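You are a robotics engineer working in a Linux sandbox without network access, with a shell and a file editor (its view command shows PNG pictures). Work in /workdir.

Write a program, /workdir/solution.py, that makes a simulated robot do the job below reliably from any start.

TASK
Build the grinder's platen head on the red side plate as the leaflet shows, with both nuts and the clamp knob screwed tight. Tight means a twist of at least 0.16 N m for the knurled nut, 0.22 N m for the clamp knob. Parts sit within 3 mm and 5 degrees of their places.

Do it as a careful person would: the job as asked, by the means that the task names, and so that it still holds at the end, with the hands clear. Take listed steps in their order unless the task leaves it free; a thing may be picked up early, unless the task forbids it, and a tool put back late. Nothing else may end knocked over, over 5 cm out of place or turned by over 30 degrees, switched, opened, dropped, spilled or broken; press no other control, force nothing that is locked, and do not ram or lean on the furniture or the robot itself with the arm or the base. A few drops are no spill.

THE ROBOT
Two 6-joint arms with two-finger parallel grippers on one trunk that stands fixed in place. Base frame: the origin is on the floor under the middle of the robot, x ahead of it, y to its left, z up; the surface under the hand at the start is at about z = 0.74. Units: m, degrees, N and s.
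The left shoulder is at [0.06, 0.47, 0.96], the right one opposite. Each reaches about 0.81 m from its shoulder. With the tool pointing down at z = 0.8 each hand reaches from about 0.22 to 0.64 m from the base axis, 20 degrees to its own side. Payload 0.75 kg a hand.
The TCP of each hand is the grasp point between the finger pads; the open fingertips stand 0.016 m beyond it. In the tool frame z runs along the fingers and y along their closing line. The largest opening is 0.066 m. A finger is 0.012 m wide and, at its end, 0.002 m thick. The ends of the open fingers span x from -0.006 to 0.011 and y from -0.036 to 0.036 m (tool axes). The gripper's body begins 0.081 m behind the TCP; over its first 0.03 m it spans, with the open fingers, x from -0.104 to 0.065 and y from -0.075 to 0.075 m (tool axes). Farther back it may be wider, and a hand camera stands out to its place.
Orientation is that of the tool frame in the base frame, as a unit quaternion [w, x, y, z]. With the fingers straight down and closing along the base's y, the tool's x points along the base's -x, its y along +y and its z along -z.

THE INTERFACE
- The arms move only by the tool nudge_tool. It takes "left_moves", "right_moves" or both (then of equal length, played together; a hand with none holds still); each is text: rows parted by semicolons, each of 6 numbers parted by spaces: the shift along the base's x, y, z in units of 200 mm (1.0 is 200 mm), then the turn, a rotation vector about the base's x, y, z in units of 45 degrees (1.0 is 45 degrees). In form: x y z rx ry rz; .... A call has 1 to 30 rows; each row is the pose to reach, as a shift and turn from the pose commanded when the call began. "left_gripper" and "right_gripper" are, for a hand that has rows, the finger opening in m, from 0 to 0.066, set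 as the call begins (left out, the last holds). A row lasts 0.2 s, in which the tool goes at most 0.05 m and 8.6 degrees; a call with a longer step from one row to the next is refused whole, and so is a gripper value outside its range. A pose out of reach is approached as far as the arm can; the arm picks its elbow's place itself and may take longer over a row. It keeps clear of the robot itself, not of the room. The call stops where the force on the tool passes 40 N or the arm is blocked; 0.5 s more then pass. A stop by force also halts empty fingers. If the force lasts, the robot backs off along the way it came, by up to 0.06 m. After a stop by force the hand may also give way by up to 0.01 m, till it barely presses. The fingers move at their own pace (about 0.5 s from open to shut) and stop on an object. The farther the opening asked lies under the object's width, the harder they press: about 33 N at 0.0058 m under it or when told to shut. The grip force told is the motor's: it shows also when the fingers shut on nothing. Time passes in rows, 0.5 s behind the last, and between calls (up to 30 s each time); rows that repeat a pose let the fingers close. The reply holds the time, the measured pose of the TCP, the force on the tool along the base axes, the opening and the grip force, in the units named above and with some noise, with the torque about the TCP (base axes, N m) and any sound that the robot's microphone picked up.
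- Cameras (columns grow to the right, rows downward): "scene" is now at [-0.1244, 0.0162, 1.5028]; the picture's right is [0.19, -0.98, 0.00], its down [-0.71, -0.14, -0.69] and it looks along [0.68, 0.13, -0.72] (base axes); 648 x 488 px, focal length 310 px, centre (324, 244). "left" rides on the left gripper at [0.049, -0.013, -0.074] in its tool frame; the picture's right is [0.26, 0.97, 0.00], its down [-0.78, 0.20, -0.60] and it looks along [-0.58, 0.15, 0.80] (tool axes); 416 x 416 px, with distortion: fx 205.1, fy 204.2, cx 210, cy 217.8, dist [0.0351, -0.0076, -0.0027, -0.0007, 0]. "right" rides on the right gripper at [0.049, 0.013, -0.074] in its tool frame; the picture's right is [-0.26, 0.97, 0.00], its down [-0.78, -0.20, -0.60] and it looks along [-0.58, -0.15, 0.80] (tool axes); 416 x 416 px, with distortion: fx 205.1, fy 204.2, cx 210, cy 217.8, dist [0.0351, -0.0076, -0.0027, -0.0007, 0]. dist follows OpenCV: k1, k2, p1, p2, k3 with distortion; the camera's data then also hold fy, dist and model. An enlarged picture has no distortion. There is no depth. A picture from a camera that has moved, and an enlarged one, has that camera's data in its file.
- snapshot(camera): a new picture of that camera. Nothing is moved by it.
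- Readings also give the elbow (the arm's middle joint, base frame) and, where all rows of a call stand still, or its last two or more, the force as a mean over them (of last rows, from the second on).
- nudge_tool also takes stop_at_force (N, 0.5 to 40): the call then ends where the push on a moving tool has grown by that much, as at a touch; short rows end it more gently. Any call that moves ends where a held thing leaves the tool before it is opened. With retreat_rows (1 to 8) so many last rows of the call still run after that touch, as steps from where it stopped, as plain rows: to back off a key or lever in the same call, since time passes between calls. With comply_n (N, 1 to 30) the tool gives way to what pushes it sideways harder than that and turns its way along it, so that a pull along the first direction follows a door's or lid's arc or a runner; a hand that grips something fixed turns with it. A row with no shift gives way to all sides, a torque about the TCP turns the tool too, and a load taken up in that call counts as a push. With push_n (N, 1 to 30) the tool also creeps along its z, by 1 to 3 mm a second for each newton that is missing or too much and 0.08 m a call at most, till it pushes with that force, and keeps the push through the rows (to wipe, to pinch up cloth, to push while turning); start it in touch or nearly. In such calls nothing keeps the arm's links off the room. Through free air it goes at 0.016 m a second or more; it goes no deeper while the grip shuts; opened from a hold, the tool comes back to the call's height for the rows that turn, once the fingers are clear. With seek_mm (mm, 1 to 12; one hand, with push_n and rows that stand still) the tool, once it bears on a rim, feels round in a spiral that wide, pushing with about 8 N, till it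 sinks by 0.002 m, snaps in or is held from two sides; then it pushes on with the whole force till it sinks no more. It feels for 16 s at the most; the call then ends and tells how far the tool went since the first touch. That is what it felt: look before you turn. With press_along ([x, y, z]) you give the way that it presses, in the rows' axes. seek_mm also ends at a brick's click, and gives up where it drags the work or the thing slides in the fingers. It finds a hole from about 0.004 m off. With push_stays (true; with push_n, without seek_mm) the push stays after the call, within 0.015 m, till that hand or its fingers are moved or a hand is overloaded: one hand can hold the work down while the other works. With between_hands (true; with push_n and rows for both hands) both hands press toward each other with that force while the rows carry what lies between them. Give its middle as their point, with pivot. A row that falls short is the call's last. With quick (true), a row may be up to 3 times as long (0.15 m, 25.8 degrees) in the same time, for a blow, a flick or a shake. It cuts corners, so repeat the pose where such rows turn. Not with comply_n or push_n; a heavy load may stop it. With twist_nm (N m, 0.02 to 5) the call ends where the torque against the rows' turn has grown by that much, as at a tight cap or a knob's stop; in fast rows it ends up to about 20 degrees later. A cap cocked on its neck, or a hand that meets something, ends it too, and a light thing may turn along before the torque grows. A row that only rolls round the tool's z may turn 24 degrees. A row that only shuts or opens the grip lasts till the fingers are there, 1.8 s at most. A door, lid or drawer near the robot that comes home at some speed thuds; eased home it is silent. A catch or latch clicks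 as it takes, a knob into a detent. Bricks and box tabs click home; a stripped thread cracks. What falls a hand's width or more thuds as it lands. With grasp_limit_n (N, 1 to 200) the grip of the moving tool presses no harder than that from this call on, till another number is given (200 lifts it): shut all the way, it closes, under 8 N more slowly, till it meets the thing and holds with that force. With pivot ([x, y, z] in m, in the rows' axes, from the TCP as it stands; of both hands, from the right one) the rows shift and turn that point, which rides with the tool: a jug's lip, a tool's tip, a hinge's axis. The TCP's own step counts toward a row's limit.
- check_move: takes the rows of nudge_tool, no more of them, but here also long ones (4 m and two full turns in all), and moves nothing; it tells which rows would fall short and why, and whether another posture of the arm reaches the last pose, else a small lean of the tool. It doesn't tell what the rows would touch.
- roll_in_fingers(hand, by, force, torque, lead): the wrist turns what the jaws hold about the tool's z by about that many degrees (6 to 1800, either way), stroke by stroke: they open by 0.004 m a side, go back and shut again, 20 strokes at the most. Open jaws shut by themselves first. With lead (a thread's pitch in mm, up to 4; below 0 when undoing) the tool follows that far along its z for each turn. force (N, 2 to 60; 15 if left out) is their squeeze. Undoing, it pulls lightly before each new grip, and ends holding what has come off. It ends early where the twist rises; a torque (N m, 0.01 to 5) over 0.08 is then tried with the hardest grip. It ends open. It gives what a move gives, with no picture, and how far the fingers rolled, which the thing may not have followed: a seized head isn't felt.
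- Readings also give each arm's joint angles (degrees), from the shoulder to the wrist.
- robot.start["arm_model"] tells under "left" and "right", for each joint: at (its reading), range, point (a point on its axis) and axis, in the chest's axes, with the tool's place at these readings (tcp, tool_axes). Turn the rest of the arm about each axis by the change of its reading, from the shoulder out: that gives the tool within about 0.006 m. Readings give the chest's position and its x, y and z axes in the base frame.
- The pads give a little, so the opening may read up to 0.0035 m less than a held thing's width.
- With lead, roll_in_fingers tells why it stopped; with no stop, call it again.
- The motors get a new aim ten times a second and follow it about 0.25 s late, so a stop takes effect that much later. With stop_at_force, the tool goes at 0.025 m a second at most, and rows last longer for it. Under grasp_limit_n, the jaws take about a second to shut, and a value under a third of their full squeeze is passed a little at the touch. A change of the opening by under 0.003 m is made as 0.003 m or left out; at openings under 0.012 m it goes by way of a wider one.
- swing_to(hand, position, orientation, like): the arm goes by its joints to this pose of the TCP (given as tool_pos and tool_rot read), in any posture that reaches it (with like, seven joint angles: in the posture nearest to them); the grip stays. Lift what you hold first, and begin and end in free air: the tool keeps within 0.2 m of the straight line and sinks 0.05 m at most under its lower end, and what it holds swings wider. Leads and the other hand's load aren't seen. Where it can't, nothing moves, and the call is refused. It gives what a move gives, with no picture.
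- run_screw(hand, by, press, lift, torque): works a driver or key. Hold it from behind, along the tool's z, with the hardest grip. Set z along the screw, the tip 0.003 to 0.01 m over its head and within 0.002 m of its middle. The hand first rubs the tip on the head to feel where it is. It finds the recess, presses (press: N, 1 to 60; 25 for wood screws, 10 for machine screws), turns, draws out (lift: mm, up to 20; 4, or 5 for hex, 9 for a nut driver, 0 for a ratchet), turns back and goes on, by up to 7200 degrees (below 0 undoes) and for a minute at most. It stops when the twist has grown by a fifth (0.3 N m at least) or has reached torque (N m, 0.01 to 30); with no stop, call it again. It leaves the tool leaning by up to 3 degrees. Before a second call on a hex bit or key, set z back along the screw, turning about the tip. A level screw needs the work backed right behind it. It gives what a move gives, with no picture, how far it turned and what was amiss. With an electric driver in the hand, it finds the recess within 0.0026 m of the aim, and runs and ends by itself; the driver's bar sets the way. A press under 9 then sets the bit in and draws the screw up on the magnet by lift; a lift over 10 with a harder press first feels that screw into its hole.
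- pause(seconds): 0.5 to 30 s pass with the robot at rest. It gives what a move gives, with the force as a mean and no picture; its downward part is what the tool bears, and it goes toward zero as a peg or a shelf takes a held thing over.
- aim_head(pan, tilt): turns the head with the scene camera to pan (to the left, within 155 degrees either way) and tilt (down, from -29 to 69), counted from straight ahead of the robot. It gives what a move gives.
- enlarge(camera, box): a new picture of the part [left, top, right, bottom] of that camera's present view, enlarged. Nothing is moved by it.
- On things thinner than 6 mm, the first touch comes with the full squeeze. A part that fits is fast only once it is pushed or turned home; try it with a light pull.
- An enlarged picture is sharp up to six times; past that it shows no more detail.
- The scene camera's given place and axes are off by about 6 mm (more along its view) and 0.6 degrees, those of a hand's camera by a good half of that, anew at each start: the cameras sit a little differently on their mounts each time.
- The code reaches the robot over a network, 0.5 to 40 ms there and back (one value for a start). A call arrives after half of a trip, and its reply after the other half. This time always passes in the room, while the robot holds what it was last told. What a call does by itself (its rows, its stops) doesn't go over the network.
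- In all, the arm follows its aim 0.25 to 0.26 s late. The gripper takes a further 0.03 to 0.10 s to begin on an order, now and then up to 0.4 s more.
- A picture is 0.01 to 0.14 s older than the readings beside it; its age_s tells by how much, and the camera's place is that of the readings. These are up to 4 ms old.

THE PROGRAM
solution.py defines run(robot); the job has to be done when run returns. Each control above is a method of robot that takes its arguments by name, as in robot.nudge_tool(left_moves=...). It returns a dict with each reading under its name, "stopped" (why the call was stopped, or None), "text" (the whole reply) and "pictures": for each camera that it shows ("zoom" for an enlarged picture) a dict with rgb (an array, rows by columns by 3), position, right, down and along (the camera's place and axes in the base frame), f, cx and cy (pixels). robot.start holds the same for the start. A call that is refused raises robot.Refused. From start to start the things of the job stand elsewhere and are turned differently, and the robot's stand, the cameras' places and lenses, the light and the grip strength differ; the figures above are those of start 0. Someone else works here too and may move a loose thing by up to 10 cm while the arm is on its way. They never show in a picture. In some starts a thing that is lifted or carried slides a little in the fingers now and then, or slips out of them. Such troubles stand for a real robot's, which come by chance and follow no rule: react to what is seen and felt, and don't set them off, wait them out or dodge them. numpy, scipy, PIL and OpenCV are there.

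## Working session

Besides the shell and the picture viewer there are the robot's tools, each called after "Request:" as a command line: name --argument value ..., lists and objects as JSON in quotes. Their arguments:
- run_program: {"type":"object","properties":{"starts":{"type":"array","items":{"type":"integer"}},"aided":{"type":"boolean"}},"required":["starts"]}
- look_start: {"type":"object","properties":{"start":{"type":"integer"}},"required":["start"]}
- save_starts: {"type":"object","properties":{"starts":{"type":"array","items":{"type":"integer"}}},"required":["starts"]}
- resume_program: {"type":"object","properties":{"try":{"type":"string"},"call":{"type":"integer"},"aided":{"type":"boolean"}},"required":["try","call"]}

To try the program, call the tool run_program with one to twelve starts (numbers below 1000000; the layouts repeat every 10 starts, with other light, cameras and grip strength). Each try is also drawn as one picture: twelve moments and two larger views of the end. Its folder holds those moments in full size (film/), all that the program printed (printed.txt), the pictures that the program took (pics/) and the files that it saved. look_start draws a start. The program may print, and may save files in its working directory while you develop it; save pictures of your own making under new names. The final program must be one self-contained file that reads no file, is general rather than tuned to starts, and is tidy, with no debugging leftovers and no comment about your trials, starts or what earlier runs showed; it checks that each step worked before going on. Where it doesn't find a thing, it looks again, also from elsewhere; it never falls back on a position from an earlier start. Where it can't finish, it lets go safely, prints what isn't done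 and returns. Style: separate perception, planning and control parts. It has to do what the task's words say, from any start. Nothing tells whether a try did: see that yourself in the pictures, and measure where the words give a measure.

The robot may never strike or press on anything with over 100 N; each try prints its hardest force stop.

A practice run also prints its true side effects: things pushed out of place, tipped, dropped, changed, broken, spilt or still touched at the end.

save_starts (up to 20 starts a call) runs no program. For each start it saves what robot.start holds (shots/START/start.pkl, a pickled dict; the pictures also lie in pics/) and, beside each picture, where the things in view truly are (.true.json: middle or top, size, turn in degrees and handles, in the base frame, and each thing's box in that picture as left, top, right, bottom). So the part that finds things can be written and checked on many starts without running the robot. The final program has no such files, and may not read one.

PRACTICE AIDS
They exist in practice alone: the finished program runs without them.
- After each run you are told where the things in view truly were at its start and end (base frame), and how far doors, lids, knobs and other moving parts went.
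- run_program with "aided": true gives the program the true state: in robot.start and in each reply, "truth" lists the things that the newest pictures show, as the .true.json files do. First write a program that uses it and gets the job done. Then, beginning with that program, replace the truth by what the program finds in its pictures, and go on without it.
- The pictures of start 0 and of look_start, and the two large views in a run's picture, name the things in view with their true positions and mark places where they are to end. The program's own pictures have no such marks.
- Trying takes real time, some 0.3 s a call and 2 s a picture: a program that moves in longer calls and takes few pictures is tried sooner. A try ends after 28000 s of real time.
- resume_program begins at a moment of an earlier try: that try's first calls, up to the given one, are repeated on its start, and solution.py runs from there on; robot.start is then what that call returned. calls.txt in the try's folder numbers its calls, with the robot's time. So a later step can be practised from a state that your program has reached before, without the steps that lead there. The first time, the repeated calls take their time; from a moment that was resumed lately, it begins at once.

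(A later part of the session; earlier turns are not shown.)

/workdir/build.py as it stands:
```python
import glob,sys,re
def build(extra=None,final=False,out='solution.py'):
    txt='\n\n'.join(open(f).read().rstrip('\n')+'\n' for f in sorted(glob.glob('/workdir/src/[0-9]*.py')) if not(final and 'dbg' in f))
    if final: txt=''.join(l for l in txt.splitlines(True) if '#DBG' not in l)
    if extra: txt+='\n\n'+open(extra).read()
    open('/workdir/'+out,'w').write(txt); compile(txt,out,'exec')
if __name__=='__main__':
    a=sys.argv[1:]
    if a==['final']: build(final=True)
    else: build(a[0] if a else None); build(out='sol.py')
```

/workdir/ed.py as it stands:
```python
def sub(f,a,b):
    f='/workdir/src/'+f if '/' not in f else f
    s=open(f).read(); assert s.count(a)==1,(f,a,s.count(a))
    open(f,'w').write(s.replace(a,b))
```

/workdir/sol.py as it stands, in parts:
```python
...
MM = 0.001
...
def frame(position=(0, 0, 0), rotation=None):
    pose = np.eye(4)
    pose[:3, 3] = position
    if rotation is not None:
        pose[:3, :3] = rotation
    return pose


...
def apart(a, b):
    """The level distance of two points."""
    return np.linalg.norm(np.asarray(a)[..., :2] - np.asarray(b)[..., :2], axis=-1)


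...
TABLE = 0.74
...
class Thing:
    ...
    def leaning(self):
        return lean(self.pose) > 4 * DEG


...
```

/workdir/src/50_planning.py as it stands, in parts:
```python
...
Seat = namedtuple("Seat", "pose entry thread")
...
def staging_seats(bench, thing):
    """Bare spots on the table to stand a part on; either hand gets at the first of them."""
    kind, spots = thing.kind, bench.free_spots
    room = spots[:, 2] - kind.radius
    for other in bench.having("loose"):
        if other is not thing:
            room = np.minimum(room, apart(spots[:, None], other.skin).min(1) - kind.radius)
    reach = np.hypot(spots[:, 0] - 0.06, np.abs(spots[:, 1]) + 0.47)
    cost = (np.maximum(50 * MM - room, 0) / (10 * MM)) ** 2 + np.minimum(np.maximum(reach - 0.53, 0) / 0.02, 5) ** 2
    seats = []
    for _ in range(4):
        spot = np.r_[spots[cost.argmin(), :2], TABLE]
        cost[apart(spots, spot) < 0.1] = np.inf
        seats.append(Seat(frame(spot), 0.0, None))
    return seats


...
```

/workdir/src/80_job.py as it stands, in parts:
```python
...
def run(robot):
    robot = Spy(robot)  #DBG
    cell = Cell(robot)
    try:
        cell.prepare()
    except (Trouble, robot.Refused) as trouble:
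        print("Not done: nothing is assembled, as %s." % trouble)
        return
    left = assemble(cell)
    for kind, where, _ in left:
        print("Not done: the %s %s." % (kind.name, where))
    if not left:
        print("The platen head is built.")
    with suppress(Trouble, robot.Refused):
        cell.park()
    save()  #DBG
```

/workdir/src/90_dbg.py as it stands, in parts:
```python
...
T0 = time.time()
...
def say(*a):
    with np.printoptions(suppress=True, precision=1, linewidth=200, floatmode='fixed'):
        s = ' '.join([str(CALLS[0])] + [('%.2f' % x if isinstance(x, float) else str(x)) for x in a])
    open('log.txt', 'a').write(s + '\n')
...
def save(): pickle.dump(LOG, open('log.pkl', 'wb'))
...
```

```bash
cd /workdir && cat > /tmp/e1.py <<'E'
from ed import sub
sub('50_planning.py','''    reach = np.hypot(spots[:, 0] - 0.06, np.abs(spots[:, 1]) + 0.47)
    cost = (np.maximum(50 * MM - room, 0) / (10 * MM)) ** 2 + np.minimum(np.maximum(reach - 0.53, 0) / 0.02, 5) ** 2
    seats = []
    for _ in range(4):
        spot = np.r_[spots[cost.argmin(), :2], TABLE]
        cost[apart(spots, spot) < 0.1] = np.inf
        seats.append(Seat(frame(spot), 0.0, None))
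    return seats
''','''    crowding = (np.maximum(50 * MM - room, 0) / (10 * MM)) ** 2
    reach = np.hypot(spots[:, 0] - 0.06, np.abs(spots[:, 1]) + 0.47)
    strays = [np.maximum(reach - 0.53, 0) / 0.02]
    strays += [apart(spots, (0.38, y)) / 0.05 for y in (-0.33, -0.15, 0.15, 0.33)]
    return [Seat(frame((*spots[np.argmin(crowding + stray ** 2), :2], TABLE)), 0.0, None) for stray in strays]
''')
E
python3 /tmp/e1.py && python3 build.py && export OMP_NUM_THREADS=1 && python3 pl2.py 0/01 3/02 4/06 4/08 6/10 8/04 9/03 1/08 0/06 8/15 2/02 7/10
```

```text
12
0/01 sleeve true tilt 90 z 736; seen 0.74 lean 89 at [540 -94]: | r>lie c40 take 28 put 19 6s | l>st c27 take 45 put 44 1s | l c2 take 15 put 15 0s
3/02 sleeve true tilt 90 z 738; seen 0.80 lean 90 at [ 498 -202]: | r>lie c1 take 4 put 0 4s | r>st c28 take 45 put 44 1s | l c6 take 22 put 22 0s
4/06 sleeve true tilt 90 z 746; seen 0.78 lean 90 at [457 -99]: | r>lie c81 take 5 put 0 4s | r>st c29 take 36 put 54 1s | l c0 take 0 put 0 0s
4/08 clamp knob true tilt 82 z 726; seen 0.53 lean 83 at [647 193]: | l>lie c27 take 23 put 0 1s | l>st c13 take 54 put 35 0s | l c9 take 15 put 15 0s
6/10 clamp knob true tilt 74 z 725; seen 0.52 lean 81 at [574 210]: | l>lie c17 take 13 put 0 4s | l>st c23 take 45 put 44 1s | l c9 take 15 put 15 0s
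8/04 clamp knob true tilt 82 z 727; seen 0.86 lean 81 at [592 180]: | l>lie c28 take 29 put 20 3s | l>st c14 take 54 put 35 0s | l c9 take 22 put 22 0s
9/03 sleeve true tilt 90 z 745; seen 0.77 lean 88 at [472 -62]: | r>lie c16 take 1 put 0 6s | r>st c29 take 36 put 54 1s | l c0 take 0 put 0 0s
1/08 clamp knob true tilt 82 z 729; seen 0.59 lean 81 at [ 414 -105]: | r>st c18 take 45 put 35 0s | l c23 take 36 put 36 0s
0/06 sleeve true tilt 90 z 745; seen 0.78 lean 89 at [ 426 -118]: | r>st c129 take 36 put 54 1s | l c2 take 15 put 15 0s
8/15 spacer true tilt 90 z 745; seen 0.88 lean 90 at [480 244]: | l>st c112 take 35 put 54 5s | l c0 take 0 put 0 0s
2/02 spacer true tilt 90 z 747; seen 0.84 lean 88 at [457 190]: | l>st c22 take 52 put 35 0s | l c2 take 15 put 15 0s
7/10 spacer true tilt 90 z 746; seen 0.84 lean 89 at [377 278]: | l>st c32 take 53 put 35 0s | l c0 take 0 put 0 0s
```

```bash
cd /workdir && cat > /tmp/e1.py <<'E'
from ed import sub
sub('80_job.py','''    save()  #DBG
''','')
open('/workdir/src/90_dbg.py','a').write('''
_run = run
def run(robot):
    import traceback
    try: _run(robot)
    except Exception:
        say('CRASH', traceback.format_exc()); raise
    finally:
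        say('END real %d s' % (time.time() - T0)); save()
''')
E
python3 /tmp/e1.py && python3 build.py && cp -r src src_024
```

```text
(no output)
```

Request:
run_program --starts '[300,301,302,303,304,305,306,307,308,309]' --aided true

```text
start 300: the program ran to its end; ended at 2344 s after 1241 calls; force stops 0; side effects: none; picture: runs/024_start300/film.png
truly, at the start (base frame, m): short spacer middle [0.409, 0.233, 0.763], turned -96.0 degrees; sealed bearing middle [0.422, 0.357, 0.762], turned -96.0 degrees; distance sleeve middle [0.452, -0.095, 0.775], turned -93.0 degrees; rubber tyred wheel middle [0.382, -0.292, 0.764], turned -77.0 degrees; sealed bearing middle [0.484, 0.35, 0.762], turned -96.0 degrees; thrust washer middle [0.546, 0.344, 0.759], turned -96.0 degrees; short spacer middle [0.471, 0.227, 0.763], turned -96.0 degrees; sealed bearing middle [0.416, 0.295, 0.762], turned -96.0 degrees; distance sleeve middle [0.449, -0.157, 0.775], turned -93.0 degrees; blue idler wheel middle [0.639, -0.301, 0.764], turned -71.0 degrees; sealed bearing middle [0.478, 0.289, 0.762], turned -96.0 degrees; thrust washer middle [0.539, 0.282, 0.759], turned -96.0 degrees; flat platen middle [0.652, -0.174, 0.772], turned -96.0 degrees; knurled nut middle [0.391, -0.092, 0.764], turned -93.0 degrees; knurled nut middle [0.387, -0.154, 0.764], turned -93.0 degrees; clamp knob middle [0.533, 0.221, 0.795], turned -96.0 degrees
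truly, at the end (base frame, m): short spacer middle [0.49, -0.09, 0.802], turned 172.0 degrees; sealed bearing middle [0.49, -0.09, 0.813], turned 176.0 degrees; rubber tyred wheel middle [0.491, 0.09, 0.836], turned 1.0 degrees; sealed bearing middle [0.49, -0.09, 0.859], turned 179.0 degrees; short spacer middle [0.49, 0.09, 0.802], turned -108.0 degrees; sealed bearing middle [0.49, 0.09, 0.859], turned -110.0 degrees; distance sleeve middle [0.49, 0.09, 0.836], turned 43.0 degrees; blue idler wheel middle [0.491, -0.09, 0.836], turned -91.0 degrees; thrust washer middle [0.49, -0.09, 0.867], turned -26.0 degrees; flat platen middle [0.494, 0.0, 0.828], turned -90.0 degrees; knurled nut middle [0.49, 0.09, 0.877], turned -37.0 degrees; knurled nut middle [0.49, -0.09, 0.877], turned -42.0 degrees; clamp knob middle [0.504, 0.0, 0.842], turned -116.0 degrees; bearing board middle [0.477, 0.289, 0.755], turned -96.0 degrees
The platen head is built.

start 301: the program ran to its end; ended at 1857 s after 834 calls; force stops 0; side effects: none; picture: runs/024_start301/film.png
truly, at the start (base frame, m): short spacer middle [0.37, 0.104, 0.763], turned -67.0 degrees; sealed bearing middle [0.32, 0.218, 0.762], turned -67.0 degrees; distance sleeve middle [0.518, -0.158, 0.775], turned -110.0 degrees; rubber tyred wheel middle [0.498, -0.313, 0.764], turned -117.0 degrees; sealed bearing middle [0.377, 0.243, 0.762], turned -67.0 degrees; thrust washer middle [0.434, 0.267, 0.759], turned -67.0 degrees; short spacer middle [0.427, 0.129, 0.763], turned -67.0 degrees; sealed bearing middle [0.345, 0.161, 0.762], turned -67.0 degrees; distance sleeve middle [0.497, -0.216, 0.775], turned -110.0 degrees; blue idler wheel middle [0.606, -0.333, 0.764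], turned -127.0 degrees; sealed bearing middle [0.402, 0.186, 0.762], turned -67.0 degrees; thrust washer middle [0.459, 0.21, 0.759], turned -67.0 degrees; flat platen middle [0.657, -0.168, 0.772], turned -86.0 degrees; knurled nut middle [0.46, -0.136, 0.764], turned -110.0 degrees; knurled nut middle [0.439, -0.195, 0.764], turned -110.0 degrees; clamp knob middle [0.484, 0.154, 0.795], turned -67.0 degrees
truly, at the end (base frame, m): short spacer middle [0.49, 0.09, 0.802], turned -57.0 degrees; sealed bearing middle [0.49, -0.09, 0.859], turned -136.0 degrees; rubber tyred wheel middle [0.49, 0.09, 0.836], turned -27.0 degrees; sealed bearing middle [0.49, 0.09, 0.859], turned -60.0 degrees; thrust washer middle [0.491, 0.088, 0.877], turned -102.0 degrees; short spacer middle [0.49, -0.09, 0.802], turned -66.0 degrees; sealed bearing middle [0.49, -0.09, 0.813], turned -98.0 degrees; distance sleeve middle [0.49, -0.09, 0.836], turned -138.0 degrees; blue idler wheel middle [0.49, -0.09, 0.836], turned -146.0 degrees; sealed bearing middle [0.49, 0.09, 0.813], turned -68.0 degrees; thrust washer middle [0.458, 0.21, 0.759], turned -66.0 degrees; flat platen middle [0.657, -0.168, 0.772], turned -86.0 degrees; knurled nut middle [0.46, -0.136, 0.764], turned -110.0 degrees; knurled nut middle [0.439, -0.195, 0.764], turned -110.0 degrees; clamp knob middle [0.483, 0.154, 0.795], turned -66.0 degrees
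Stopped: the washer is not found.
Not done: the washer on the left axle.
Not done: the washer on the right axle.
Not done: the nut on the left axle.
Not done: the nut on the right axle.
Not done: the platen on its pins.
Not done: the clamp knob on the stud.

start 302: the program ran to its end; ended at 2204 s after 1200 calls; force stops 0; side effects: none; picture: runs/024_start302/film.png
truly, at the start (base frame, m): short spacer middle [0.483, 0.183, 0.763], turned -98.0 degrees; sealed bearing middle [0.5, 0.306, 0.762], turned -98.0 degrees; distance sleeve middle [0.438, -0.114, 0.775], turned -58.0 degrees; rubber tyred wheel middle [0.499, -0.318, 0.764], turned -96.0 degrees; sealed bearing middle [0.561, 0.298, 0.762], turned -98.0 degrees; thrust washer middle [0.622, 0.29, 0.759], turned -98.0 degrees; short spacer middle [0.544, 0.175, 0.763], turned -98.0 degrees; sealed bearing middle [0.491, 0.245, 0.762], turned -98.0 degrees; distance sleeve middle [0.471, -0.167, 0.775], turned -58.0 degrees; blue idler wheel middle [0.611, -0.374, 0.764], turned -60.0 degrees; sealed bearing middle [0.553, 0.237, 0.762], turned -98.0 degrees; thrust washer middle [0.614, 0.228, 0.759], turned -98.0 degrees; flat platen middle [0.616, -0.199, 0.772], turned -87.0 degrees; knurled nut middle [0.385, -0.147, 0.764], turned -58.0 degrees; knurled nut middle [0.418, -0.2, 0.764], turned -58.0 degrees; clamp knob middle [0.606, 0.167, 0.795], turned -98.0 degrees
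truly, at the end (base frame, m): short spacer middle [0.49, 0.09, 0.802], turned -109.0 degrees; distance sleeve middle [0.49, 0.09, 0.836], turned -70.0 degrees; rubber tyred wheel middle [0.49, 0.09, 0.836], turned -6.0 degrees; sealed bearing middle [0.49, -0.09, 0.859], turned -144.0 degrees; thrust washer middle [0.49, -0.09, 0.867], turned 82.0 degrees; short spacer middle [0.49, -0.09, 0.802], turned 74.0 degrees; sealed bearing middle [0.49, -0.09, 0.813], turned -176.0 degrees; distance sleeve middle [0.49, -0.09, 0.836], turned -58.0 degrees; blue idler wheel middle [0.491, -0.09, 0.836], turned -78.0 degrees; sealed bearing middle [0.49, 0.09, 0.859], turned -88.0 degrees; thrust washer middle [0.49, 0.09, 0.867], turned -79.0 degrees; flat platen middle [0.494, 0.0, 0.828], turned -90.0 degrees; knurled nut middle [0.49, 0.09, 0.877], turned 21.0 degrees; knurled nut middle [0.49, -0.09, 0.877], turned -6.0 degrees; clamp knob middle [0.504, 0.0, 0.842], turned -105.0 degrees
The platen head is built.

start 303: the program ran to its end; ended at 2160 s after 1139 calls; force stops 0; side effects: none; picture: runs/024_start303/film.png
truly, at the start (base frame, m): short spacer middle [0.437, 0.353, 0.763], turned -126.0 degrees; sealed bearing middle [0.51, 0.454, 0.762], turned -126.0 degrees; distance sleeve middle [0.532, -0.072, 0.775], turned -118.0 degrees; rubber tyred wheel middle [0.414, -0.253, 0.764], turned -57.0 degrees; sealed bearing middle [0.56, 0.417, 0.762], turned -126.0 degrees; thrust washer middle [0.61, 0.381, 0.759], turned -126.0 degrees; short spacer middle [0.487, 0.317, 0.763], turned -126.0 degrees; sealed bearing middle [0.474, 0.404, 0.762], turned -126.0 degrees; distance sleeve middle [0.504, -0.127, 0.775],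 turned -118.0 degrees; blue idler wheel middle [0.658, -0.241, 0.764], turned -77.0 degrees; sealed bearing middle [0.524, 0.367, 0.762], turned -126.0 degrees; thrust washer middle [0.574, 0.331, 0.759], turned -126.0 degrees; flat platen middle [0.628, -0.129, 0.772], turned -97.0 degrees; knurled nut middle [0.478, -0.044, 0.764], turned -118.0 degrees; knurled nut middle [0.449, -0.098, 0.764], turned -118.0 degrees; clamp knob middle [0.538, 0.281, 0.795], turned -126.0 degrees
truly, at the end (base frame, m): short spacer middle [0.49, 0.01, 0.802], turned 177.0 degrees; rubber tyred wheel middle [0.49, 0.19, 0.836], turned -1.0 degrees; sealed bearing middle [0.49, 0.01, 0.813], turned 177.0 degrees; thrust washer middle [0.49, 0.01, 0.867], turned -163.0 degrees; short spacer middle [0.49, 0.19, 0.802], turned -140.0 degrees; sealed bearing middle [0.49, 0.19, 0.813], turned -150.0 degrees; distance sleeve middle [0.49, 0.19, 0.836], turned 57.0 degrees; blue idler wheel middle [0.49, 0.01, 0.836], turned -28.0 degrees; sealed bearing middle [0.49, 0.01, 0.859], turned 156.0 degrees; thrust washer middle [0.49, 0.19, 0.867], turned -70.0 degrees; flat platen middle [0.493, 0.1, 0.828], turned -90.0 degrees; knurled nut middle [0.49, 0.01, 0.877], turned -137.0 degrees; knurled nut middle [0.49, 0.19, 0.877], turned -87.0 degrees; clamp knob middle [0.504, 0.1, 0.842], turned -126.0 degrees; bearing board middle [0.523, 0.367, 0.755], turned -126.0 degrees
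The platen head is built.

start 304: the program ran to its end; ended at 1872 s after 1020 calls; force stops 0; side effects: none; picture: runs/024_start304/film.png
truly, at the start (base frame, m): short spacer middle [0.374, 0.353, 0.763], turned -119.0 degrees; sealed bearing middle [0.434, 0.462, 0.762], turned -119.0 degrees; distance sleeve middle [0.476, -0.078, 0.775], turned -107.0 degrees; rubber tyred wheel middle [0.613, -0.274, 0.764], turned -116.0 degrees; sealed bearing middle [0.488, 0.432, 0.762], turned -119.0 degrees; thrust washer middle [0.542, 0.402, 0.759], turned -119.0 degrees; short spacer middle [0.428, 0.323, 0.763], turned -119.0 degrees; sealed bearing middle [0.404, 0.408, 0.762], turned -119.0 degrees; distance sleeve middle [0.458, -0.137, 0.775], turned -107.0 degrees; blue idler wheel middle [0.575, -0.178, 0.764], turned -100.0 degrees; sealed bearing middle [0.458, 0.378, 0.762], turned -119.0 degrees; thrust washer middle [0.512, 0.348, 0.759], turned -119.0 degrees; flat platen middle [0.679, -0.15, 0.772], turned -111.0 degrees; knurled nut middle [0.417, -0.059, 0.764], turned -107.0 degrees; knurled nut middle [0.399, -0.118, 0.764], turned -107.0 degrees; clamp knob middle [0.482, 0.293, 0.795], turned -119.0 degrees
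truly, at the end (base frame, m): short spacer middle [0.49, 0.19, 0.802], turned -132.0 degrees; sealed bearing middle [0.49, 0.19, 0.859], turned -144.0 degrees; rubber tyred wheel middle [0.49, 0.19, 0.836], turned -59.0 degrees; sealed bearing middle [0.49, 0.01, 0.813], turned -147.0 degrees; thrust washer middle [0.49, 0.01, 0.867], turned -155.0 degrees; short spacer middle [0.49, 0.01, 0.802], turned -117.0 degrees; sealed bearing middle [0.49, 0.19, 0.813], turned -141.0 degrees; blue idler wheel middle [0.49, 0.01, 0.836], turned -103.0 degrees; sealed bearing middle [0.49, 0.01, 0.859], turned -133.0 degrees; thrust washer middle [0.49, 0.19, 0.867], turned -171.0 degrees; flat platen middle [0.493, 0.099, 0.828], turned -89.0 degrees; knurled nut middle [0.49, 0.19, 0.877], turned -40.0 degrees; knurled nut middle [0.49, 0.01, 0.877], turned -54.0 degrees; clamp knob middle [0.504, 0.1, 0.842], turned -120.0 degrees; bearing board middle [0.456, 0.377, 0.755], turned -119.0 degrees
The platen head is built.

start 305: the program ran to its end; ended at 799 s after 407 calls; force stops 0; side effects: none; picture: runs/024_start305/film.png
truly, at the start (base frame, m): short spacer middle [0.473, 0.218, 0.763], turned -73.0 degrees; sealed bearing middle [0.437, 0.336, 0.762], turned -73.0 degrees; distance sleeve middle [0.576, -0.195, 0.775], turned -120.0 degrees; rubber tyred wheel middle [0.342, -0.33, 0.764], turned -124.0 degrees; sealed bearing middle [0.496, 0.354, 0.762], turned -73.0 degrees; thrust washer middle [0.556, 0.373, 0.759], turned -73.0 degrees; short spacer middle [0.533, 0.236, 0.763], turned -73.0 degrees; sealed bearing middle [0.455, 0.277, 0.762], turned -73.0 degrees; distance sleeve middle [0.545, -0.248, 0.775],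 turned -120.0 degrees; blue idler wheel middle [0.562, -0.344, 0.764], turned -59.0 degrees; sealed bearing middle [0.514, 0.295, 0.762], turned -73.0 degrees; thrust washer middle [0.574, 0.313, 0.759], turned -73.0 degrees; flat platen middle [0.706, -0.24, 0.772], turned -79.0 degrees; knurled nut middle [0.522, -0.164, 0.764], turned -120.0 degrees; knurled nut middle [0.491, -0.217, 0.764], turned -120.0 degrees; clamp knob middle [0.592, 0.254, 0.795], turned -73.0 degrees
truly, at the end (base frame, m): short spacer middle [0.49, 0.09, 0.802], turned -85.0 degrees; sealed bearing middle [0.49, 0.09, 0.813], turned -95.0 degrees; distance sleeve middle [0.49, -0.09, 0.836], turned -139.0 degrees; rubber tyred wheel middle [0.493, 0.088, 0.84], turned -47.0 degrees; sealed bearing middle [0.496, 0.355, 0.762], turned -73.0 degrees; thrust washer middle [0.555, 0.373, 0.759], turned -73.0 degrees; short spacer middle [0.49, -0.09, 0.802], turned 68.0 degrees; sealed bearing middle [0.49, -0.09, 0.813], turned -152.0 degrees; distance sleeve middle [0.49, 0.09, 0.837], turned 85.0 degrees; blue idler wheel middle [0.613, -0.35, 0.764], turned -57.0 degrees; sealed bearing middle [0.514, 0.295, 0.762], turned -73.0 degrees; thrust washer middle [0.574, 0.313, 0.759], turned -73.0 degrees; flat platen middle [0.706, -0.24, 0.772], turned -79.0 degrees; knurled nut middle [0.522, -0.164, 0.764], turned -121.0 degrees; knurled nut middle [0.491, -0.218, 0.764], turned -121.0 degrees; clamp knob middle [0.592, 0.254, 0.795], turned -73.0 degrees
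Stopped: the black wheel is not where it was.
Not done: the black wheel on the left axle.
Not done: the blue wheel on the right axle.
Not done: the bearing on the left axle.
Not done: the bearing on the right axle.
Not done: the washer on the left axle.
Not done: the washer on the right axle.
Not done: the nut on the left axle.
Not done: the nut on the right axle.
Not done: the platen on its pins.
Not done: the clamp knob on the stud.

start 306: the program ran to its end; ended at 2059 s after 1121 calls; force stops 0; side effects: none; picture: runs/024_start306/film.png
truly, at the start (base frame, m): short spacer middle [0.459, 0.346, 0.763], turned -118.0 degrees; sealed bearing middle [0.516, 0.456, 0.762], turned -118.0 degrees; distance sleeve middle [0.47, -0.067, 0.775], turned -105.0 degrees; rubber tyred wheel middle [0.518, -0.302, 0.764], turned -92.0 degrees; sealed bearing middle [0.571, 0.427, 0.762], turned -118.0 degrees; thrust washer middle [0.626, 0.398, 0.759], turned -118.0 degrees; short spacer middle [0.514, 0.317, 0.763], turned -118.0 degrees; sealed bearing middle [0.488, 0.401, 0.762], turned -118.0 degrees; distance sleeve middle [0.454, -0.127, 0.775], turned -105.0 degrees; blue idler wheel middle [0.626, -0.263, 0.764], turned -109.0 degrees; sealed bearing middle [0.543, 0.372, 0.762], turned -118.0 degrees; thrust washer middle [0.598, 0.343, 0.759], turned -118.0 degrees; flat platen middle [0.613, -0.08, 0.772], turned -87.0 degrees; knurled nut middle [0.41, -0.051, 0.764], turned -105.0 degrees; knurled nut middle [0.394, -0.111, 0.764], turned -105.0 degrees; clamp knob middle [0.569, 0.288, 0.795], turned -118.0 degrees
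truly, at the end (base frame, m): short spacer middle [0.49, 0.19, 0.802], turned -132.0 degrees; distance sleeve middle [0.49, 0.19, 0.836], turned -98.0 degrees; rubber tyred wheel middle [0.49, 0.189, 0.836], turned -35.0 degrees; sealed bearing middle [0.49, 0.01, 0.859], turned 170.0 degrees; thrust washer middle [0.49, 0.19, 0.867], turned -90.0 degrees; short spacer middle [0.49, 0.01, 0.802], turned 179.0 degrees; distance sleeve middle [0.49, 0.01, 0.836], turned -108.0 degrees; blue idler wheel middle [0.491, 0.01, 0.836], turned -62.0 degrees; sealed bearing middle [0.49, 0.01, 0.813], turned -179.0 degrees; thrust washer middle [0.49, 0.01, 0.867], turned -121.0 degrees; flat platen middle [0.493, 0.099, 0.828], turned -89.0 degrees; knurled nut middle [0.49, 0.19, 0.877], turned -38.0 degrees; knurled nut middle [0.49, 0.01, 0.877], turned -80.0 degrees; clamp knob middle [0.504, 0.1, 0.842], turned 145.0 degrees; bearing board middle [0.54, 0.373, 0.755], turned -118.0 degrees
The platen head is built.

start 307: the program ran to its end; ended at 2240 s after 1148 calls; force stops 0; side effects: none; picture: runs/024_start307/film.png
truly, at the start (base frame, m): short spacer middle [0.399, 0.28, 0.763], turned -74.0 degrees; sealed bearing middle [0.365, 0.399, 0.762], turned -74.0 degrees; distance sleeve middle [0.494, -0.029, 0.775], turned -71.0 degrees; rubber tyred wheel middle [0.476, -0.215, 0.764], turned -102.0 degrees; sealed bearing middle [0.424, 0.417, 0.762], turned -74.0 degrees; thrust washer middle [0.484, 0.434, 0.759], turned -74.0 degrees; short spacer middle [0.459, 0.298, 0.763], turned -74.0 degrees; sealed bearing middle [0.382, 0.34, 0.762], turned -74.0 degrees; distance sleeve middle [0.515, -0.088, 0.775], turned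 -71.0 degrees; blue idler wheel middle [0.567, -0.211, 0.764], turned -101.0 degrees; sealed bearing middle [0.442, 0.357, 0.762], turned -74.0 degrees; thrust washer middle [0.501, 0.375, 0.759], turned -74.0 degrees; flat platen middle [0.637, -0.076, 0.772], turned -103.0 degrees; knurled nut middle [0.436, -0.05, 0.764], turned -71.0 degrees; knurled nut middle [0.456, -0.108, 0.764], turned -71.0 degrees; clamp knob middle [0.518, 0.315, 0.795], turned -74.0 degrees
truly, at the end (base frame, m): short spacer middle [0.49, 0.19, 0.802], turned -87.0 degrees; sealed bearing middle [0.49, 0.01, 0.859], turned -93.0 degrees; rubber tyred wheel middle [0.491, 0.19, 0.836], turned -45.0 degrees; sealed bearing middle [0.49, 0.19, 0.813], turned -97.0 degrees; short spacer middle [0.49, 0.01, 0.802], turned -122.0 degrees; sealed bearing middle [0.49, 0.19, 0.859], turned -83.0 degrees; blue idler wheel middle [0.49, 0.01, 0.836], turned -83.0 degrees; sealed bearing middle [0.49, 0.01, 0.813], turned -131.0 degrees; thrust washer middle [0.49, 0.01, 0.867], turned -94.0 degrees; flat platen middle [0.494, 0.099, 0.828], turned -90.0 degrees; knurled nut middle [0.49, 0.01, 0.877], turned -54.0 degrees; knurled nut middle [0.49, 0.19, 0.877], turned -29.0 degrees; clamp knob middle [0.504, 0.1, 0.842], turned -76.0 degrees; bearing board middle [0.441, 0.357, 0.755], turned -74.0 degrees
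The platen head is built.

start 308: the program ran to its end; ended at 1909 s after 1064 calls; force stops 0; side effects: none; picture: runs/024_start308/film.png
truly, at the start (base frame, m): short spacer middle [0.466, 0.255, 0.763], turned -81.0 degrees; sealed bearing middle [0.447, 0.377, 0.762], turned -81.0 degrees; distance sleeve middle [0.469, -0.053, 0.775], turned -79.0 degrees; rubber tyred wheel middle [0.491, -0.253, 0.764], turned -79.0 degrees; sealed bearing middle [0.508, 0.387, 0.762], turned -81.0 degrees; thrust washer middle [0.569, 0.397, 0.759], turned -81.0 degrees; short spacer middle [0.528, 0.265, 0.763], turned -81.0 degrees; sealed bearing middle [0.457, 0.316, 0.762], turned -81.0 degrees; distance sleeve middle [0.481, -0.113, 0.775], turned -79.0 degrees; blue idler wheel middle [0.638, -0.213, 0.764], turned -89.0 degrees; sealed bearing middle [0.518, 0.326, 0.762], turned -81.0 degrees; thrust washer middle [0.579, 0.336, 0.759], turned -81.0 degrees; flat platen middle [0.628, -0.078, 0.772], turned -99.0 degrees; knurled nut middle [0.408, -0.064, 0.764], turned -79.0 degrees; knurled nut middle [0.42, -0.125, 0.764], turned -79.0 degrees; clamp knob middle [0.589, 0.274, 0.795], turned -81.0 degrees
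truly, at the end (base frame, m): short spacer middle [0.49, 0.19, 0.802], turned -92.0 degrees; sealed bearing middle [0.49, 0.19, 0.859], turned -104.0 degrees; rubber tyred wheel middle [0.49, 0.19, 0.836], turned -20.0 degrees; sealed bearing middle [0.49, 0.01, 0.859], turned -158.0 degrees; thrust washer middle [0.49, 0.19, 0.867], turned -52.0 degrees; short spacer middle [0.49, 0.01, 0.802], turned -90.0 degrees; sealed bearing middle [0.49, 0.19, 0.813], turned -92.0 degrees; blue idler wheel middle [0.49, 0.01, 0.836], turned -69.0 degrees; sealed bearing middle [0.49, 0.01, 0.813], turned -87.0 degrees; thrust washer middle [0.49, 0.01, 0.867], turned -94.0 degrees; flat platen middle [0.493, 0.099, 0.828], turned -90.0 degrees; knurled nut middle [0.49, 0.19, 0.877], turned -9.0 degrees; knurled nut middle [0.49, 0.01, 0.877], turned -24.0 degrees; clamp knob middle [0.504, 0.1, 0.842], turned -101.0 degrees; bearing board middle [0.518, 0.325, 0.755], turned -81.0 degrees
The platen head is built.

start 309: the program ran to its end; ended at 2722 s after 1206 calls; force stops 0; side effects: none; picture: runs/024_start309/film.png
truly, at the start (base frame, m): short spacer middle [0.483, 0.274, 0.763], turned -88.0 degrees; sealed bearing middle [0.478, 0.398, 0.762], turned -88.0 degrees; distance sleeve middle [0.49, -0.103, 0.775], turned -120.0 degrees; rubber tyred wheel middle [0.489, -0.298, 0.764], turned -96.0 degrees; sealed bearing middle [0.54, 0.4, 0.762], turned -88.0 degrees; thrust washer middle [0.602, 0.403, 0.759], turned -88.0 degrees; short spacer middle [0.545, 0.276, 0.763], turned -88.0 degrees; sealed bearing middle [0.481, 0.336, 0.762], turned -88.0 degrees; distance sleeve middle [0.459, -0.156, 0.775], turned -120.0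 degrees; blue idler wheel middle [0.656, -0.266, 0.764], turned -92.0 degrees; sealed bearing middle [0.542, 0.338, 0.762], turned -88.0 degrees; thrust washer middle [0.604, 0.341, 0.759], turned -88.0 degrees; flat platen middle [0.643, -0.093, 0.772], turned -113.0 degrees; knurled nut middle [0.437, -0.071, 0.764], turned -120.0 degrees; knurled nut middle [0.405, -0.125, 0.764], turned -120.0 degrees; clamp knob middle [0.607, 0.279, 0.795], turned -88.0 degrees
truly, at the end (base frame, m): short spacer middle [0.49, 0.19, 0.802], turned -91.0 degrees; rubber tyred wheel middle [0.49, 0.191, 0.836], turned -19.0 degrees; short spacer middle [0.49, 0.01, 0.802], turned -115.0 degrees; sealed bearing middle [0.49, 0.19, 0.859], turned -107.0 degrees; distance sleeve middle [0.49, 0.01, 0.836], turned -122.0 degrees; blue idler wheel middle [0.49, 0.01, 0.836], turned -46.0 degrees; sealed bearing middle [0.49, 0.01, 0.859], turned -122.0 degrees; thrust washer middle [0.49, 0.19, 0.867], turned -61.0 degrees; flat platen middle [0.579, -0.066, 0.769], turned -110.0 degrees; knurled nut middle [0.49, 0.01, 0.877], turned -104.0 degrees; knurled nut middle [0.49, 0.19, 0.877], turned -16.0 degrees; clamp knob middle [0.607, 0.279, 0.795], turned -88.0 degrees
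Stopped: the platen is not where it was.
Not done: the platen on its pins.
Not done: the clamp knob on the stud.
```

```bash
cd /workdir
for s in 0 1 2 3 4 5 6 7 8 9; do echo "== 30$s"; grep -hE "TROUBLE|STOPPED|CRASH|END|no fix" runs/024_start30$s/log.txt | cut -c1-150; done
```

```text
== 300
203 TROUBLE the sleeve is not where it was
273 TROUBLE the sleeve is not seen at its seat
504 TROUBLE the washer is not where it was
1241 END real 2051 s
== 301
151 STOPPED stopped in row 5 (right hand): the held thing left the tool; the commanded pose is now the measured one
151 TROUBLE the right hand was stopped: stopped in row 5 (right hand): the held thing left the tool; the commanded pose is now the measured one
212 TROUBLE the sleeve is not seen in the fingers
472 TROUBLE the washer is not seen at its seat
530 TROUBLE the washer is not where it was
616 TROUBLE the washer is not found
651 TROUBLE the washer is not where it was
683 TROUBLE the washer is not where it was
718 TROUBLE the washer is not where it was
746 TROUBLE the washer is not where it was
833 TROUBLE the washer is not found
834 END real 1802 s
== 302
467 TROUBLE the washer is not where it was
1200 END real 1984 s
== 303
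212 TROUBLE the sleeve is not seated
373 TROUBLE the bearing is not seated
447 TROUBLE the nut is not where it was
657 TROUBLE the nut is not where it was
1139 END real 1919 s
== 304
260 TROUBLE the blue wheel is not where it was
1020 END real 1615 s
== 305
203 TROUBLE the sleeve is not where it was
342 TROUBLE the black wheel is not seen at its seat
348 TROUBLE the black wheel is not where it was
356 TROUBLE the black wheel is not where it was
359 no fix 0.58 167
365 TROUBLE the black wheel is not where it was
379 TROUBLE the black wheel is not where it was
382 no fix 0.54 143
388 TROUBLE the black wheel is not where it was
397 TROUBLE the black wheel is not where it was
405 TROUBLE the black wheel is not where it was
407 END real 777 s
== 306
565 STOPPED stopped in row 7 (left hand): the held thing left the tool; the commanded pose is now the measured one
565 TROUBLE the left hand was stopped: stopped in row 7 (left hand): the held thing left the tool; the commanded pose is now the measured one
871 STOPPED stopped in row 7 (left hand): the held thing left the tool; the commanded pose is now the measured one
871 TROUBLE the left hand was stopped: stopped in row 7 (left hand): the held thing left the tool; the commanded pose is now the measured one
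1121 END real 1836 s
== 307
198 TROUBLE the sleeve is not seated
381 TROUBLE the washer is not seated
412 TROUBLE the nut is not where it was
434 TROUBLE the nut is not where it was
458 TROUBLE the nut is not where it was
481 TROUBLE the nut is not where it was
1148 END real 2105 s
== 308
269 TROUBLE the blue wheel is not where it was
1064 END real 1671 s
== 309
355 TROUBLE the bearing is not seated
433 TROUBLE the nut is not where it was
462 STOPPED stopped in row 6 (left hand): the held thing left the tool; the commanded pose is now the measured one
462 TROUBLE the left hand was stopped: stopped in row 6 (left hand): the held thing left the tool; the commanded pose is now the measured one
506 TROUBLE the nut is not where it was
946 STOPPED stopped in row 5 (right hand): the held thing left the tool; the commanded pose is now the measured one
946 TROUBLE the right hand was stopped: stopped in row 5 (right hand): the held thing left the tool; the commanded pose is now the measured one
1018 TROUBLE the platen is not where it was
1043 TROUBLE the platen is not where it was
1063 TROUBLE the platen is not where it was
1116 TROUBLE the platen is not where it was
1136 TROUBLE the platen is not where it was
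1179 TROUBLE the platen is not where it was
1204 TROUBLE the platen is not where it was
1206 END real 2739 s
```

```bash
cd /workdir && p(){ awk -v a=$2 -v b=$3 '$1>=a && $1<=b' runs/024_start$1/log.txt | cut -c1-170; }; echo 301; p 301 445 535; echo 305; p 305 320 366
```

```text
301
447  look bearing 0.99 tint 1.00 [-0.4 -0.0 -0.2] [-0.5  0.1  0.0]
447    truth [ 0.3 -0.0 -0.0] tilt 0 mine 0.00 at [0.49, -0.09, 0.859]
447 CARRY washer left cost 2.25 tilt 15.00 15.00 from [432.9 270.0 757.0] 0.00 to [488.4  92.5 864.0] 0.00 -41.56 stroke 0.00
450  look washer 1.00 tint 1.00 [-1.2  1.3  1.2] [ 0.0 -0.0  0.0]
454  look washer 1.00 tint 1.00 [0.0 0.3 0.1] [-0.0 -0.0  0.0]
456  at grasp [-0.2 -0.2 -0.3]
457  gripped 22.80 23.70 [-0.1  0.3 -0.3]
459  look washer 0.98 tint 1.00 [ 0.3 -0.1  0.1] [-1.9  0.4  0.0]
459    truth [-1.0 -1.6 -1.3] tilt 2 mine 1.88 at [0.432, 0.268, 0.785]
462  fix 0.95 761 [ 0.1 -0.1 -0.0] [ 0.0  0.0 -0.0]
463  look washer 0.96 tint 1.00 [-0.2  0.2  0.3] [ 0.1  0.1 -0.0]
463    truth [-0.2 -0.6 -0.1] tilt 1 mine 0.41 at [0.488, 0.089, 0.898]
464  at entry [ 0.1 -0.7 -1.7]
464    truth [-0.4 -0.3 -0.0] tilt 1 mine 0.16 at [0.49, 0.089, 0.886]
465   lower 8.20 [ 2.0 -2.4  4.8] 22.60
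466   lower 5.73 [ 2.3 -2.4  5.9] 22.60
467   lower -1.50 [ 3.0 -3.0 12.3] 22.60
470  look washer 0.02 tint 0.07 [-1.9  2.3  0.6] [-1.1  0.4  0.0]
470    truth [ 0.7 -2.0 10.5] tilt 54 mine 0.00 at [0.491, 0.088, 0.877]
471  fix 0.93 235 [-0.1 -0.1 -0.3] [ 0.0  0.1 -0.0]
472  look washer 0.03 tint 0.08 [-2.3  2.4  0.8] [-1.1  0.4 -0.0]
472    truth [ 0.7 -2.0 10.5] tilt 54 mine 0.00 at [0.491, 0.088, 0.877]
472 TROUBLE the washer is not seen at its seat
475  fix 0.88 263 [2.0 0.0 0.8] [-0.1 -0.1  0.4]
476  on pin 0.12 [-1.1  0.3  8.2] 1.73
489   wide [(0.09, [495, 179, 765], 72), (0.09, [487, 187, 773], 76), (0.06, [501, 166, 756], 94)]
491   wide [(0.0, [493, 170, 765], 70), (0.0, [492, 169, 769], 55), (0.0, [503, 162, 754], 45)]
493   wide [(0.0, [474, -101, 769], 59), (0.0, [482, -113, 760], 76), (0.0, [482, -113, 760], 75)]
495   wide [(0.0, [500, 178, 765], 80), (0.0, [500, 179, 752], 83), (0.0, [501, 177, 748], 94)]
497   wide [(0.42, [665, 71, 765], 60), (0.42, [665, 71, 765], 62), (0.4, [665, 71, 765], 66)]
499   wide [(0.0, [396, 195, 756], 56), (0.0, [401, 194, 750], 34), (0.0, [405, 192, 752], 61)]
501   wide [(0.0, [477, -120, 743], 11), (0.0, [464, -118, 743], 31), (0.0, [465, -117, 743], 24)]
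503   wide []
505   wide [(0.0, [768, 116, 739], 8), (0.0, [752, 127, 750], 31), (0.0, [752, 126, 751], 23)]
507   wide [(1.0, [456, 216, 763], 0), (0.18, [459, 210, 756], 87), (0.1, [456, 222, 764], 35)]
507  hint 1.00 [455.7 216.2 760.6] 0.00
509   close [(0.38, [455, 210, 756], 92), (0.38, [452, 219, 764], 26), (0.27, [450, 221, 770], 21)]
512   wide [(0.0, [511, -168, 765], 67), (0.0, [516, -162, 738], 11), (0.0, [512, -162, 743], 31)]
515   wide []
518   wide []
521   wide [(0.7, [452, 217, 764], 0), (0.23, [451, 218, 764], 78), (0.19, [446, 228, 769], 59)]
521  hint 0.70 [452.1 217.4 761.5] 0.00
524   close [(0.85, [457, 215, 760], 0), (0.67, [455, 212, 758], 71), (0.54, [462, 224, 767], 72)]
527   second [(1.0, [457, 214, 760], 0)]
527    truth [-0.4 -1.2 -0.7] tilt 0 mine 0.00 at [0.458, 0.21, 0.759]
527 CARRY washer left cost 2.25 tilt 15.00 15.00 from [456.6 213.7 757.2] 0.00 to [488.4  92.5 864.0] 0.00 -41.56 stroke 0.00
530  look washer 0.00 tint 1.00 [1.0 0.0 0.0] [0.0 0.0 0.0]
530 TROUBLE the washer is not where it was
305
321  at grasp [-0.3  0.8 -1.6]
322  gripped 50.20 26.30 [-0.3  0.5 -1.3]
324  look black wheel 0.93 tint 1.00 [-0.2 -0.1  0.1] [ 0.2 -0.0 -0.0]
324    truth [-0.5 -0.1  0.8] tilt 0 mine 0.54 at [0.307, 0.004, 0.786]
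327  fix 0.95 482 [-0.5  0.2  0.0] [-0.1 -0.1 -0.0]
328  look black wheel 0.91 tint 1.00 [-0.0  0.0 -0.0] [0.0 0.0 0.0]
328    truth [ 0.7 -0.7  0.5] tilt 0 mine 0.28 at [0.492, 0.092, 0.919]
330  at entry [-0.1  0.3 -1.3]
330    truth [ 1.2 -0.3  0.1] tilt 0 mine 0.08 at [0.491, 0.09, 0.908]
331   lower 66.70 [ 1.2 -0.3  1.7] 50.20
332   lower 60.20 [ 1.2 -0.4  0.7] 50.20
333   lower 48.43 [ 1.3 -0.7  1.0] 50.20
334   lower 35.95 [ 0.7 -0.4  0.3] 50.20
335   lower 23.47 [ 1.4 -0.9  1.1] 50.20
336   lower 10.98 [ 1.6 -1.1  0.9] 50.20
337   lower -1.50 [ 2.9 -2.6  5.8] 50.20
340  look black wheel 0.51 tint 1.00 [ 2.3 -1.9  0.9] [1.0 0.2 0.0]
340    truth [ 3.0 -2.0  4.0] tilt 3 mine 0.00 at [0.493, 0.088, 0.84]
341  fix 0.96 162 [ 0.3 -0.1  0.3] [ 0.1  0.2 -0.1]
342  look black wheel 0.51 tint 1.00 [ 2.4 -1.9  1.1] [ 1.0  0.3 -0.0]
342    truth [ 3.0 -2.0  4.0] tilt 3 mine 0.00 at [0.493, 0.088, 0.84]
342 TROUBLE the black wheel is not seen at its seat
345  fix 0.61 141 [-0.1  0.2 -0.1] [-0.0  0.0 -0.1]
346  on pin 0.99 [ 1.3 -1.1  4.5] 3.51
346 CARRY black wheel left cost 2.28 tilt 15.00 15.00 from [483.3  87.0 816.5] 0.00 to [483.3  87.0 812.0] 0.00 -42.12 stroke 0.00
348  look black wheel 0.53 tint 1.00 [ 2.8 -2.6 -0.3] [0.0 0.0 0.0]
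348 TROUBLE the black wheel is not where it was
352  fix 0.61 142 [-0.0 -0.0 -0.2] [-0.1 -0.1  0.0]
353  on pin 0.98 [ 0.8 -2.7  6.2] 3.32
353 CARRY black wheel left cost 3.13 tilt 15.00 15.00 from [483.3  87.0 818.2] 0.00 to [483.3  87.0 812.0] 0.00 -42.12 stroke 0.00
356  look black wheel 0.54 tint 1.00 [ 3.6 -3.5 -2.0] [ 0.0  0.0 -0.0]
356 TROUBLE the black wheel is not where it was
359 no fix 0.58 167
360  on pin 0.94 [ 1.5 -0.6  5.0] 3.32
360 CARRY black wheel left cost 3.25 tilt 15.00 15.00 from [483.3  87.0 817.0] 0.00 to [483.3  87.0 812.0] 0.00 -42.12 stroke 0.00
363  look black wheel 0.56 tint 1.00 [ 3.6 -3.1 -1.0] [0.0 0.0 0.0]
365  look black wheel 0.46 tint 1.00 [-0.4 -0.0  0.0] [ 0.0  0.0 -0.0]
365 TROUBLE the black wheel is not where it was
```

```bash
cd /workdir && p(){ echo "== $1"; awk -v a=$2 -v b=$3 '$1>=a && $1<=b' runs/024_start$1/log.txt | cut -c1-130; }; p 303 200 216; p 303 362 378; p 307 186 203; p 307 370 385; p 309 345 360; p 300 262 278
```

```text
== 303
200  at entry [-0.0  0.4  0.8]
200    truth [ 1.0 -0.4 -1.0] tilt 1 mine 0.08 at [0.491, 0.19, 0.903]
201   lower 60.70 [ 0.9  0.3 -1.7] 16.90
202   lower 54.20 [ 0.2  0.2 -0.5] 16.90
203   lower 42.65 [-0.4  0.0 -0.7] 16.90
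204   lower 31.61 [-0.7  0.0 -0.1] 16.90
205   lower 20.57 [-1.1  0.1  0.4] 16.90
206   lower 9.54 [-0.9  0.2 -1.1] 16.90
207   lower -1.50 [-0.7  0.1  2.3] 16.90
210  look sleeve 0.73 tint 1.00 [-1.3  0.3  2.8] [-0.6 -1.3 -0.0]
210    truth [ 0.0  0.0 -0.0] tilt 0 mine 0.00 at [0.49, 0.19, 0.836]
211  fix 0.91 154 [ 0.3 -0.4  0.0] [ 0.1  0.1 -0.1]
212  look sleeve 0.71 tint 1.00 [-1.3  0.1  2.9] [-0.5 -1.2  0.0]
212    truth [ 0.0  0.0 -0.0] tilt 0 mine 0.00 at [0.49, 0.19, 0.836]
212 TROUBLE the sleeve is not seated
215  fix 0.90 293 [ 0.1 -0.1 -0.2] [ 0.0 -0.0 -0.0]
216  on pin 0.90 [-0.9 -0.2  1.0] 1.13
216 CARRY sleeve right cost 10.38 tilt 29.00 29.00 from [524.1 -78.8 757.2] 0.00 to [482.5   3.4 818.0] 0.00 48.26 stroke 0.00
== 303
365  at entry [-0.5  1.0 -1.3]
365    truth [-0.6 -1.0  1.0] tilt 0 mine 0.23 at [0.489, 0.01, 0.89]
366   lower 18.20 [1.1 0.2 1.7] 30.10
367   lower 9.18 [ 1.3 -0.1  2.2] 30.10
368   lower -1.50 [ 1.0 -0.1  4.6] 30.10
371  look bearing 0.96 tint 1.00 [0.2 0.6 2.7] [ 3.7  0.8 -0.0]
371    truth [-0.0 -0.0  3.0] tilt 4 mine 0.00 at [0.49, 0.01, 0.862]
372  fix 0.87 167 [0.2 0.2 0.1] [ 0.1  0.1 -0.0]
373  look bearing 0.98 tint 1.00 [0.3 0.3 2.9] [3.7 1.0 0.0]
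373    truth [-0.0 -0.0  3.0] tilt 4 mine 0.00 at [0.49, 0.01, 0.862]
373 TROUBLE the bearing is not seated
376  fix 0.82 139 [ 0.5 -0.3  1.2] [-0.0  0.1  0.0]
377  on pin 0.98 [-0.1  0.7  3.8] 4.07
377 CARRY bearing left cost 15.31 tilt 29.00 29.00 from [482.5   3.4 857.8] 0.00 to [482.5   3.4 854.0] 0.00 -57.83 stroke 0.00
== 307
186  at entry [-0.0  0.1 -0.2]
186    truth [-0.9 -0.1  3.0] tilt 1 mine 0.15 at [0.489, 0.19, 0.906]
187   lower 60.70 [ 0.3 -0.6 -0.6] 16.60
188   lower 54.20 [ 0.3 -0.6  0.4] 16.60
189   lower 43.41 [ 0.6 -0.4  0.8] 16.60
190   lower 32.18 [ 0.7 -0.4 -0.3] 16.60
191   lower 20.95 [ 0.9 -0.3  0.5] 16.60
192   lower 9.73 [ 0.8 -0.1 -0.9] 16.60
193   lower -1.50 [ 0.8 -0.1  0.3] 16.60
196  look sleeve 0.81 tint 1.00 [-1.0  0.2  2.6] [-0.5 -1.2  0.0]
196    truth [ 0.1  0.0 -0.0] tilt 0 mine 0.00 at [0.49, 0.19, 0.836]
197  fix 0.90 159 [-0.6  0.3  0.2] [ 0.1  0.2 -0.1]
198  look sleeve 0.80 tint 1.00 [-1.3  0.1  2.8] [-0.5 -1.2 -0.0]
198    truth [ 0.1  0.0 -0.0] tilt 0 mine 0.00 at [0.49, 0.19, 0.836]
198 TROUBLE the sleeve is not seated
201  fix 0.88 282 [0.1 0.2 0.1] [-0.0  0.0  0.1]
202  on pin 0.84 [ 1.7 -0.3 -1.8] 0.24
202 CARRY sleeve right cost 11.85 tilt 29.00 29.00 from [485.6 -33.4 757.2] 0.00 to [482.1   5.8 818.0] 0.00 48.51 stroke 0.00
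== 307
370  fix 0.94 576 [-0.1 -0.1  0.4] [ 0.0 -0.2  0.1]
371  look washer 0.80 tint 1.00 [-0.1  0.0  0.2] [-0.2  0.4  0.0]
371    truth [ 0.8 -0.1 -0.8] tilt 0 mine 0.28 at [0.489, 0.189, 0.901]
374  at entry [ 0.0 -0.0  0.9]
374    truth [ 1.1  0.0 -0.6] tilt 0 mine 0.11 at [0.491, 0.19, 0.888]
375   lower 8.20 [ 0.2 -0.1  1.1] 22.80
376   lower -1.50 [ 0.1 -0.4  3.7] 22.80
379  look washer 0.52 tint 1.00 [-0.7 -0.1  1.3] [0.6 0.7 0.0]
379    truth [0.1 0.0 0.5] tilt 0 mine 0.00 at [0.49, 0.19, 0.867]
380  fix 0.94 189 [-0.1  0.2 -0.5] [-0.0  0.2 -0.1]
381  look washer 0.75 tint 1.00 [-4.6  1.1  5.8] [-0.9  2.0 -0.0]
381    truth [0.1 0.0 0.5] tilt 0 mine 0.00 at [0.49, 0.19, 0.867]
381 TROUBLE the washer is not seated
384  fix 0.86 255 [ 0.6 -0.1  0.3] [-0.1 -0.1  0.2]
385  on pin 0.90 [ 0.6 -0.0 -0.3] 0.12
385 CARRY washer left cost 7.71 tilt 22.00 22.00 from [492.4 370.2 757.0] 0.00 to [482.1   5.8 864.0] 0.00 -47.63 stroke 0.00
== 309
347  at entry [-0.2 -0.0  0.6]
347    truth [-0.8 -1.0  0.2] tilt 0 mine 0.17 at [0.489, 0.009, 0.891]
348   lower 18.20 [-0.3 -0.1  3.7] 30.40
349   lower 10.19 [ 0.3 -0.9  3.3] 30.40
350   lower -1.50 [ 0.6 -0.1  6.2] 30.10
353  look bearing 0.98 tint 1.00 [0.9 0.2 2.8] [ 3.9 -1.2  0.0]
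353    truth [ 0.1 -0.0  3.0] tilt 5 mine 0.00 at [0.49, 0.01, 0.862]
354  fix 0.92 213 [ 0.1 -0.4  0.2] [0.1 0.0 0.0]
355  look bearing 0.98 tint 1.00 [0.6 0.4 2.8] [ 4.1 -1.0  0.0]
355    truth [ 0.1 -0.0  3.0] tilt 5 mine 0.00 at [0.49, 0.01, 0.862]
355 TROUBLE the bearing is not seated
358  fix 0.80 132 [ 0.0 -0.7  0.8] [-0.0  0.1  0.0]
359  on pin 0.99 [0.2 0.9 3.9] 4.60
359 CARRY bearing left cost 14.26 tilt 22.00 22.00 from [491.2   6.6 857.9] 0.00 to [491.2   6.6 854.0] 0.00 -47.10 stroke 0.00
== 300
262   lower 60.70 [-0.5  0.3 -2.1] 16.90
263   lower 54.20 [-0.1  0.1 -0.8] 16.90
264   lower 42.44 [-0.3 -0.4 -1.3] 16.90
265   lower 31.46 [-0.5 -0.4 -1.4] 16.90
266   lower 20.47 [-0.5 -0.5  0.4] 16.90
267   lower 9.49 [-0.9 -0.5  0.8] 16.90
268   lower -1.50 [-0.6 -0.7  1.5] 16.90
271  look sleeve 0.21 tint 0.33 [-0.8  0.0  0.2] [-0.4 -0.4  0.0]
271    truth [-0.4  0.0 -0.0] tilt 0 mine 0.00 at [0.49, 0.09, 0.836]
272  fix 0.93 173 [ 0.4 -0.1  0.4] [ 0.2  0.2 -0.0]
273  look sleeve 0.26 tint 0.41 [-1.1  0.5  2.2] [-0.6 -1.1 -0.0]
273    truth [-0.4  0.0 -0.0] tilt 0 mine 0.00 at [0.49, 0.09, 0.836]
273 TROUBLE the sleeve is not seen at its seat
276  fix 0.89 243 [ 0.1 -0.3 -0.1] [ 0.1 -0.0 -0.1]
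277  on pin 1.00 [ 0.2 -0.0 -0.8] 0.18
277 CARRY sleeve right cost 2.83 tilt 15.00 15.00 from [452.3 -91.8 757.1] 0.00 to [490.1 -86.7 818.0] 0.00 41.46 stroke 0.00
```

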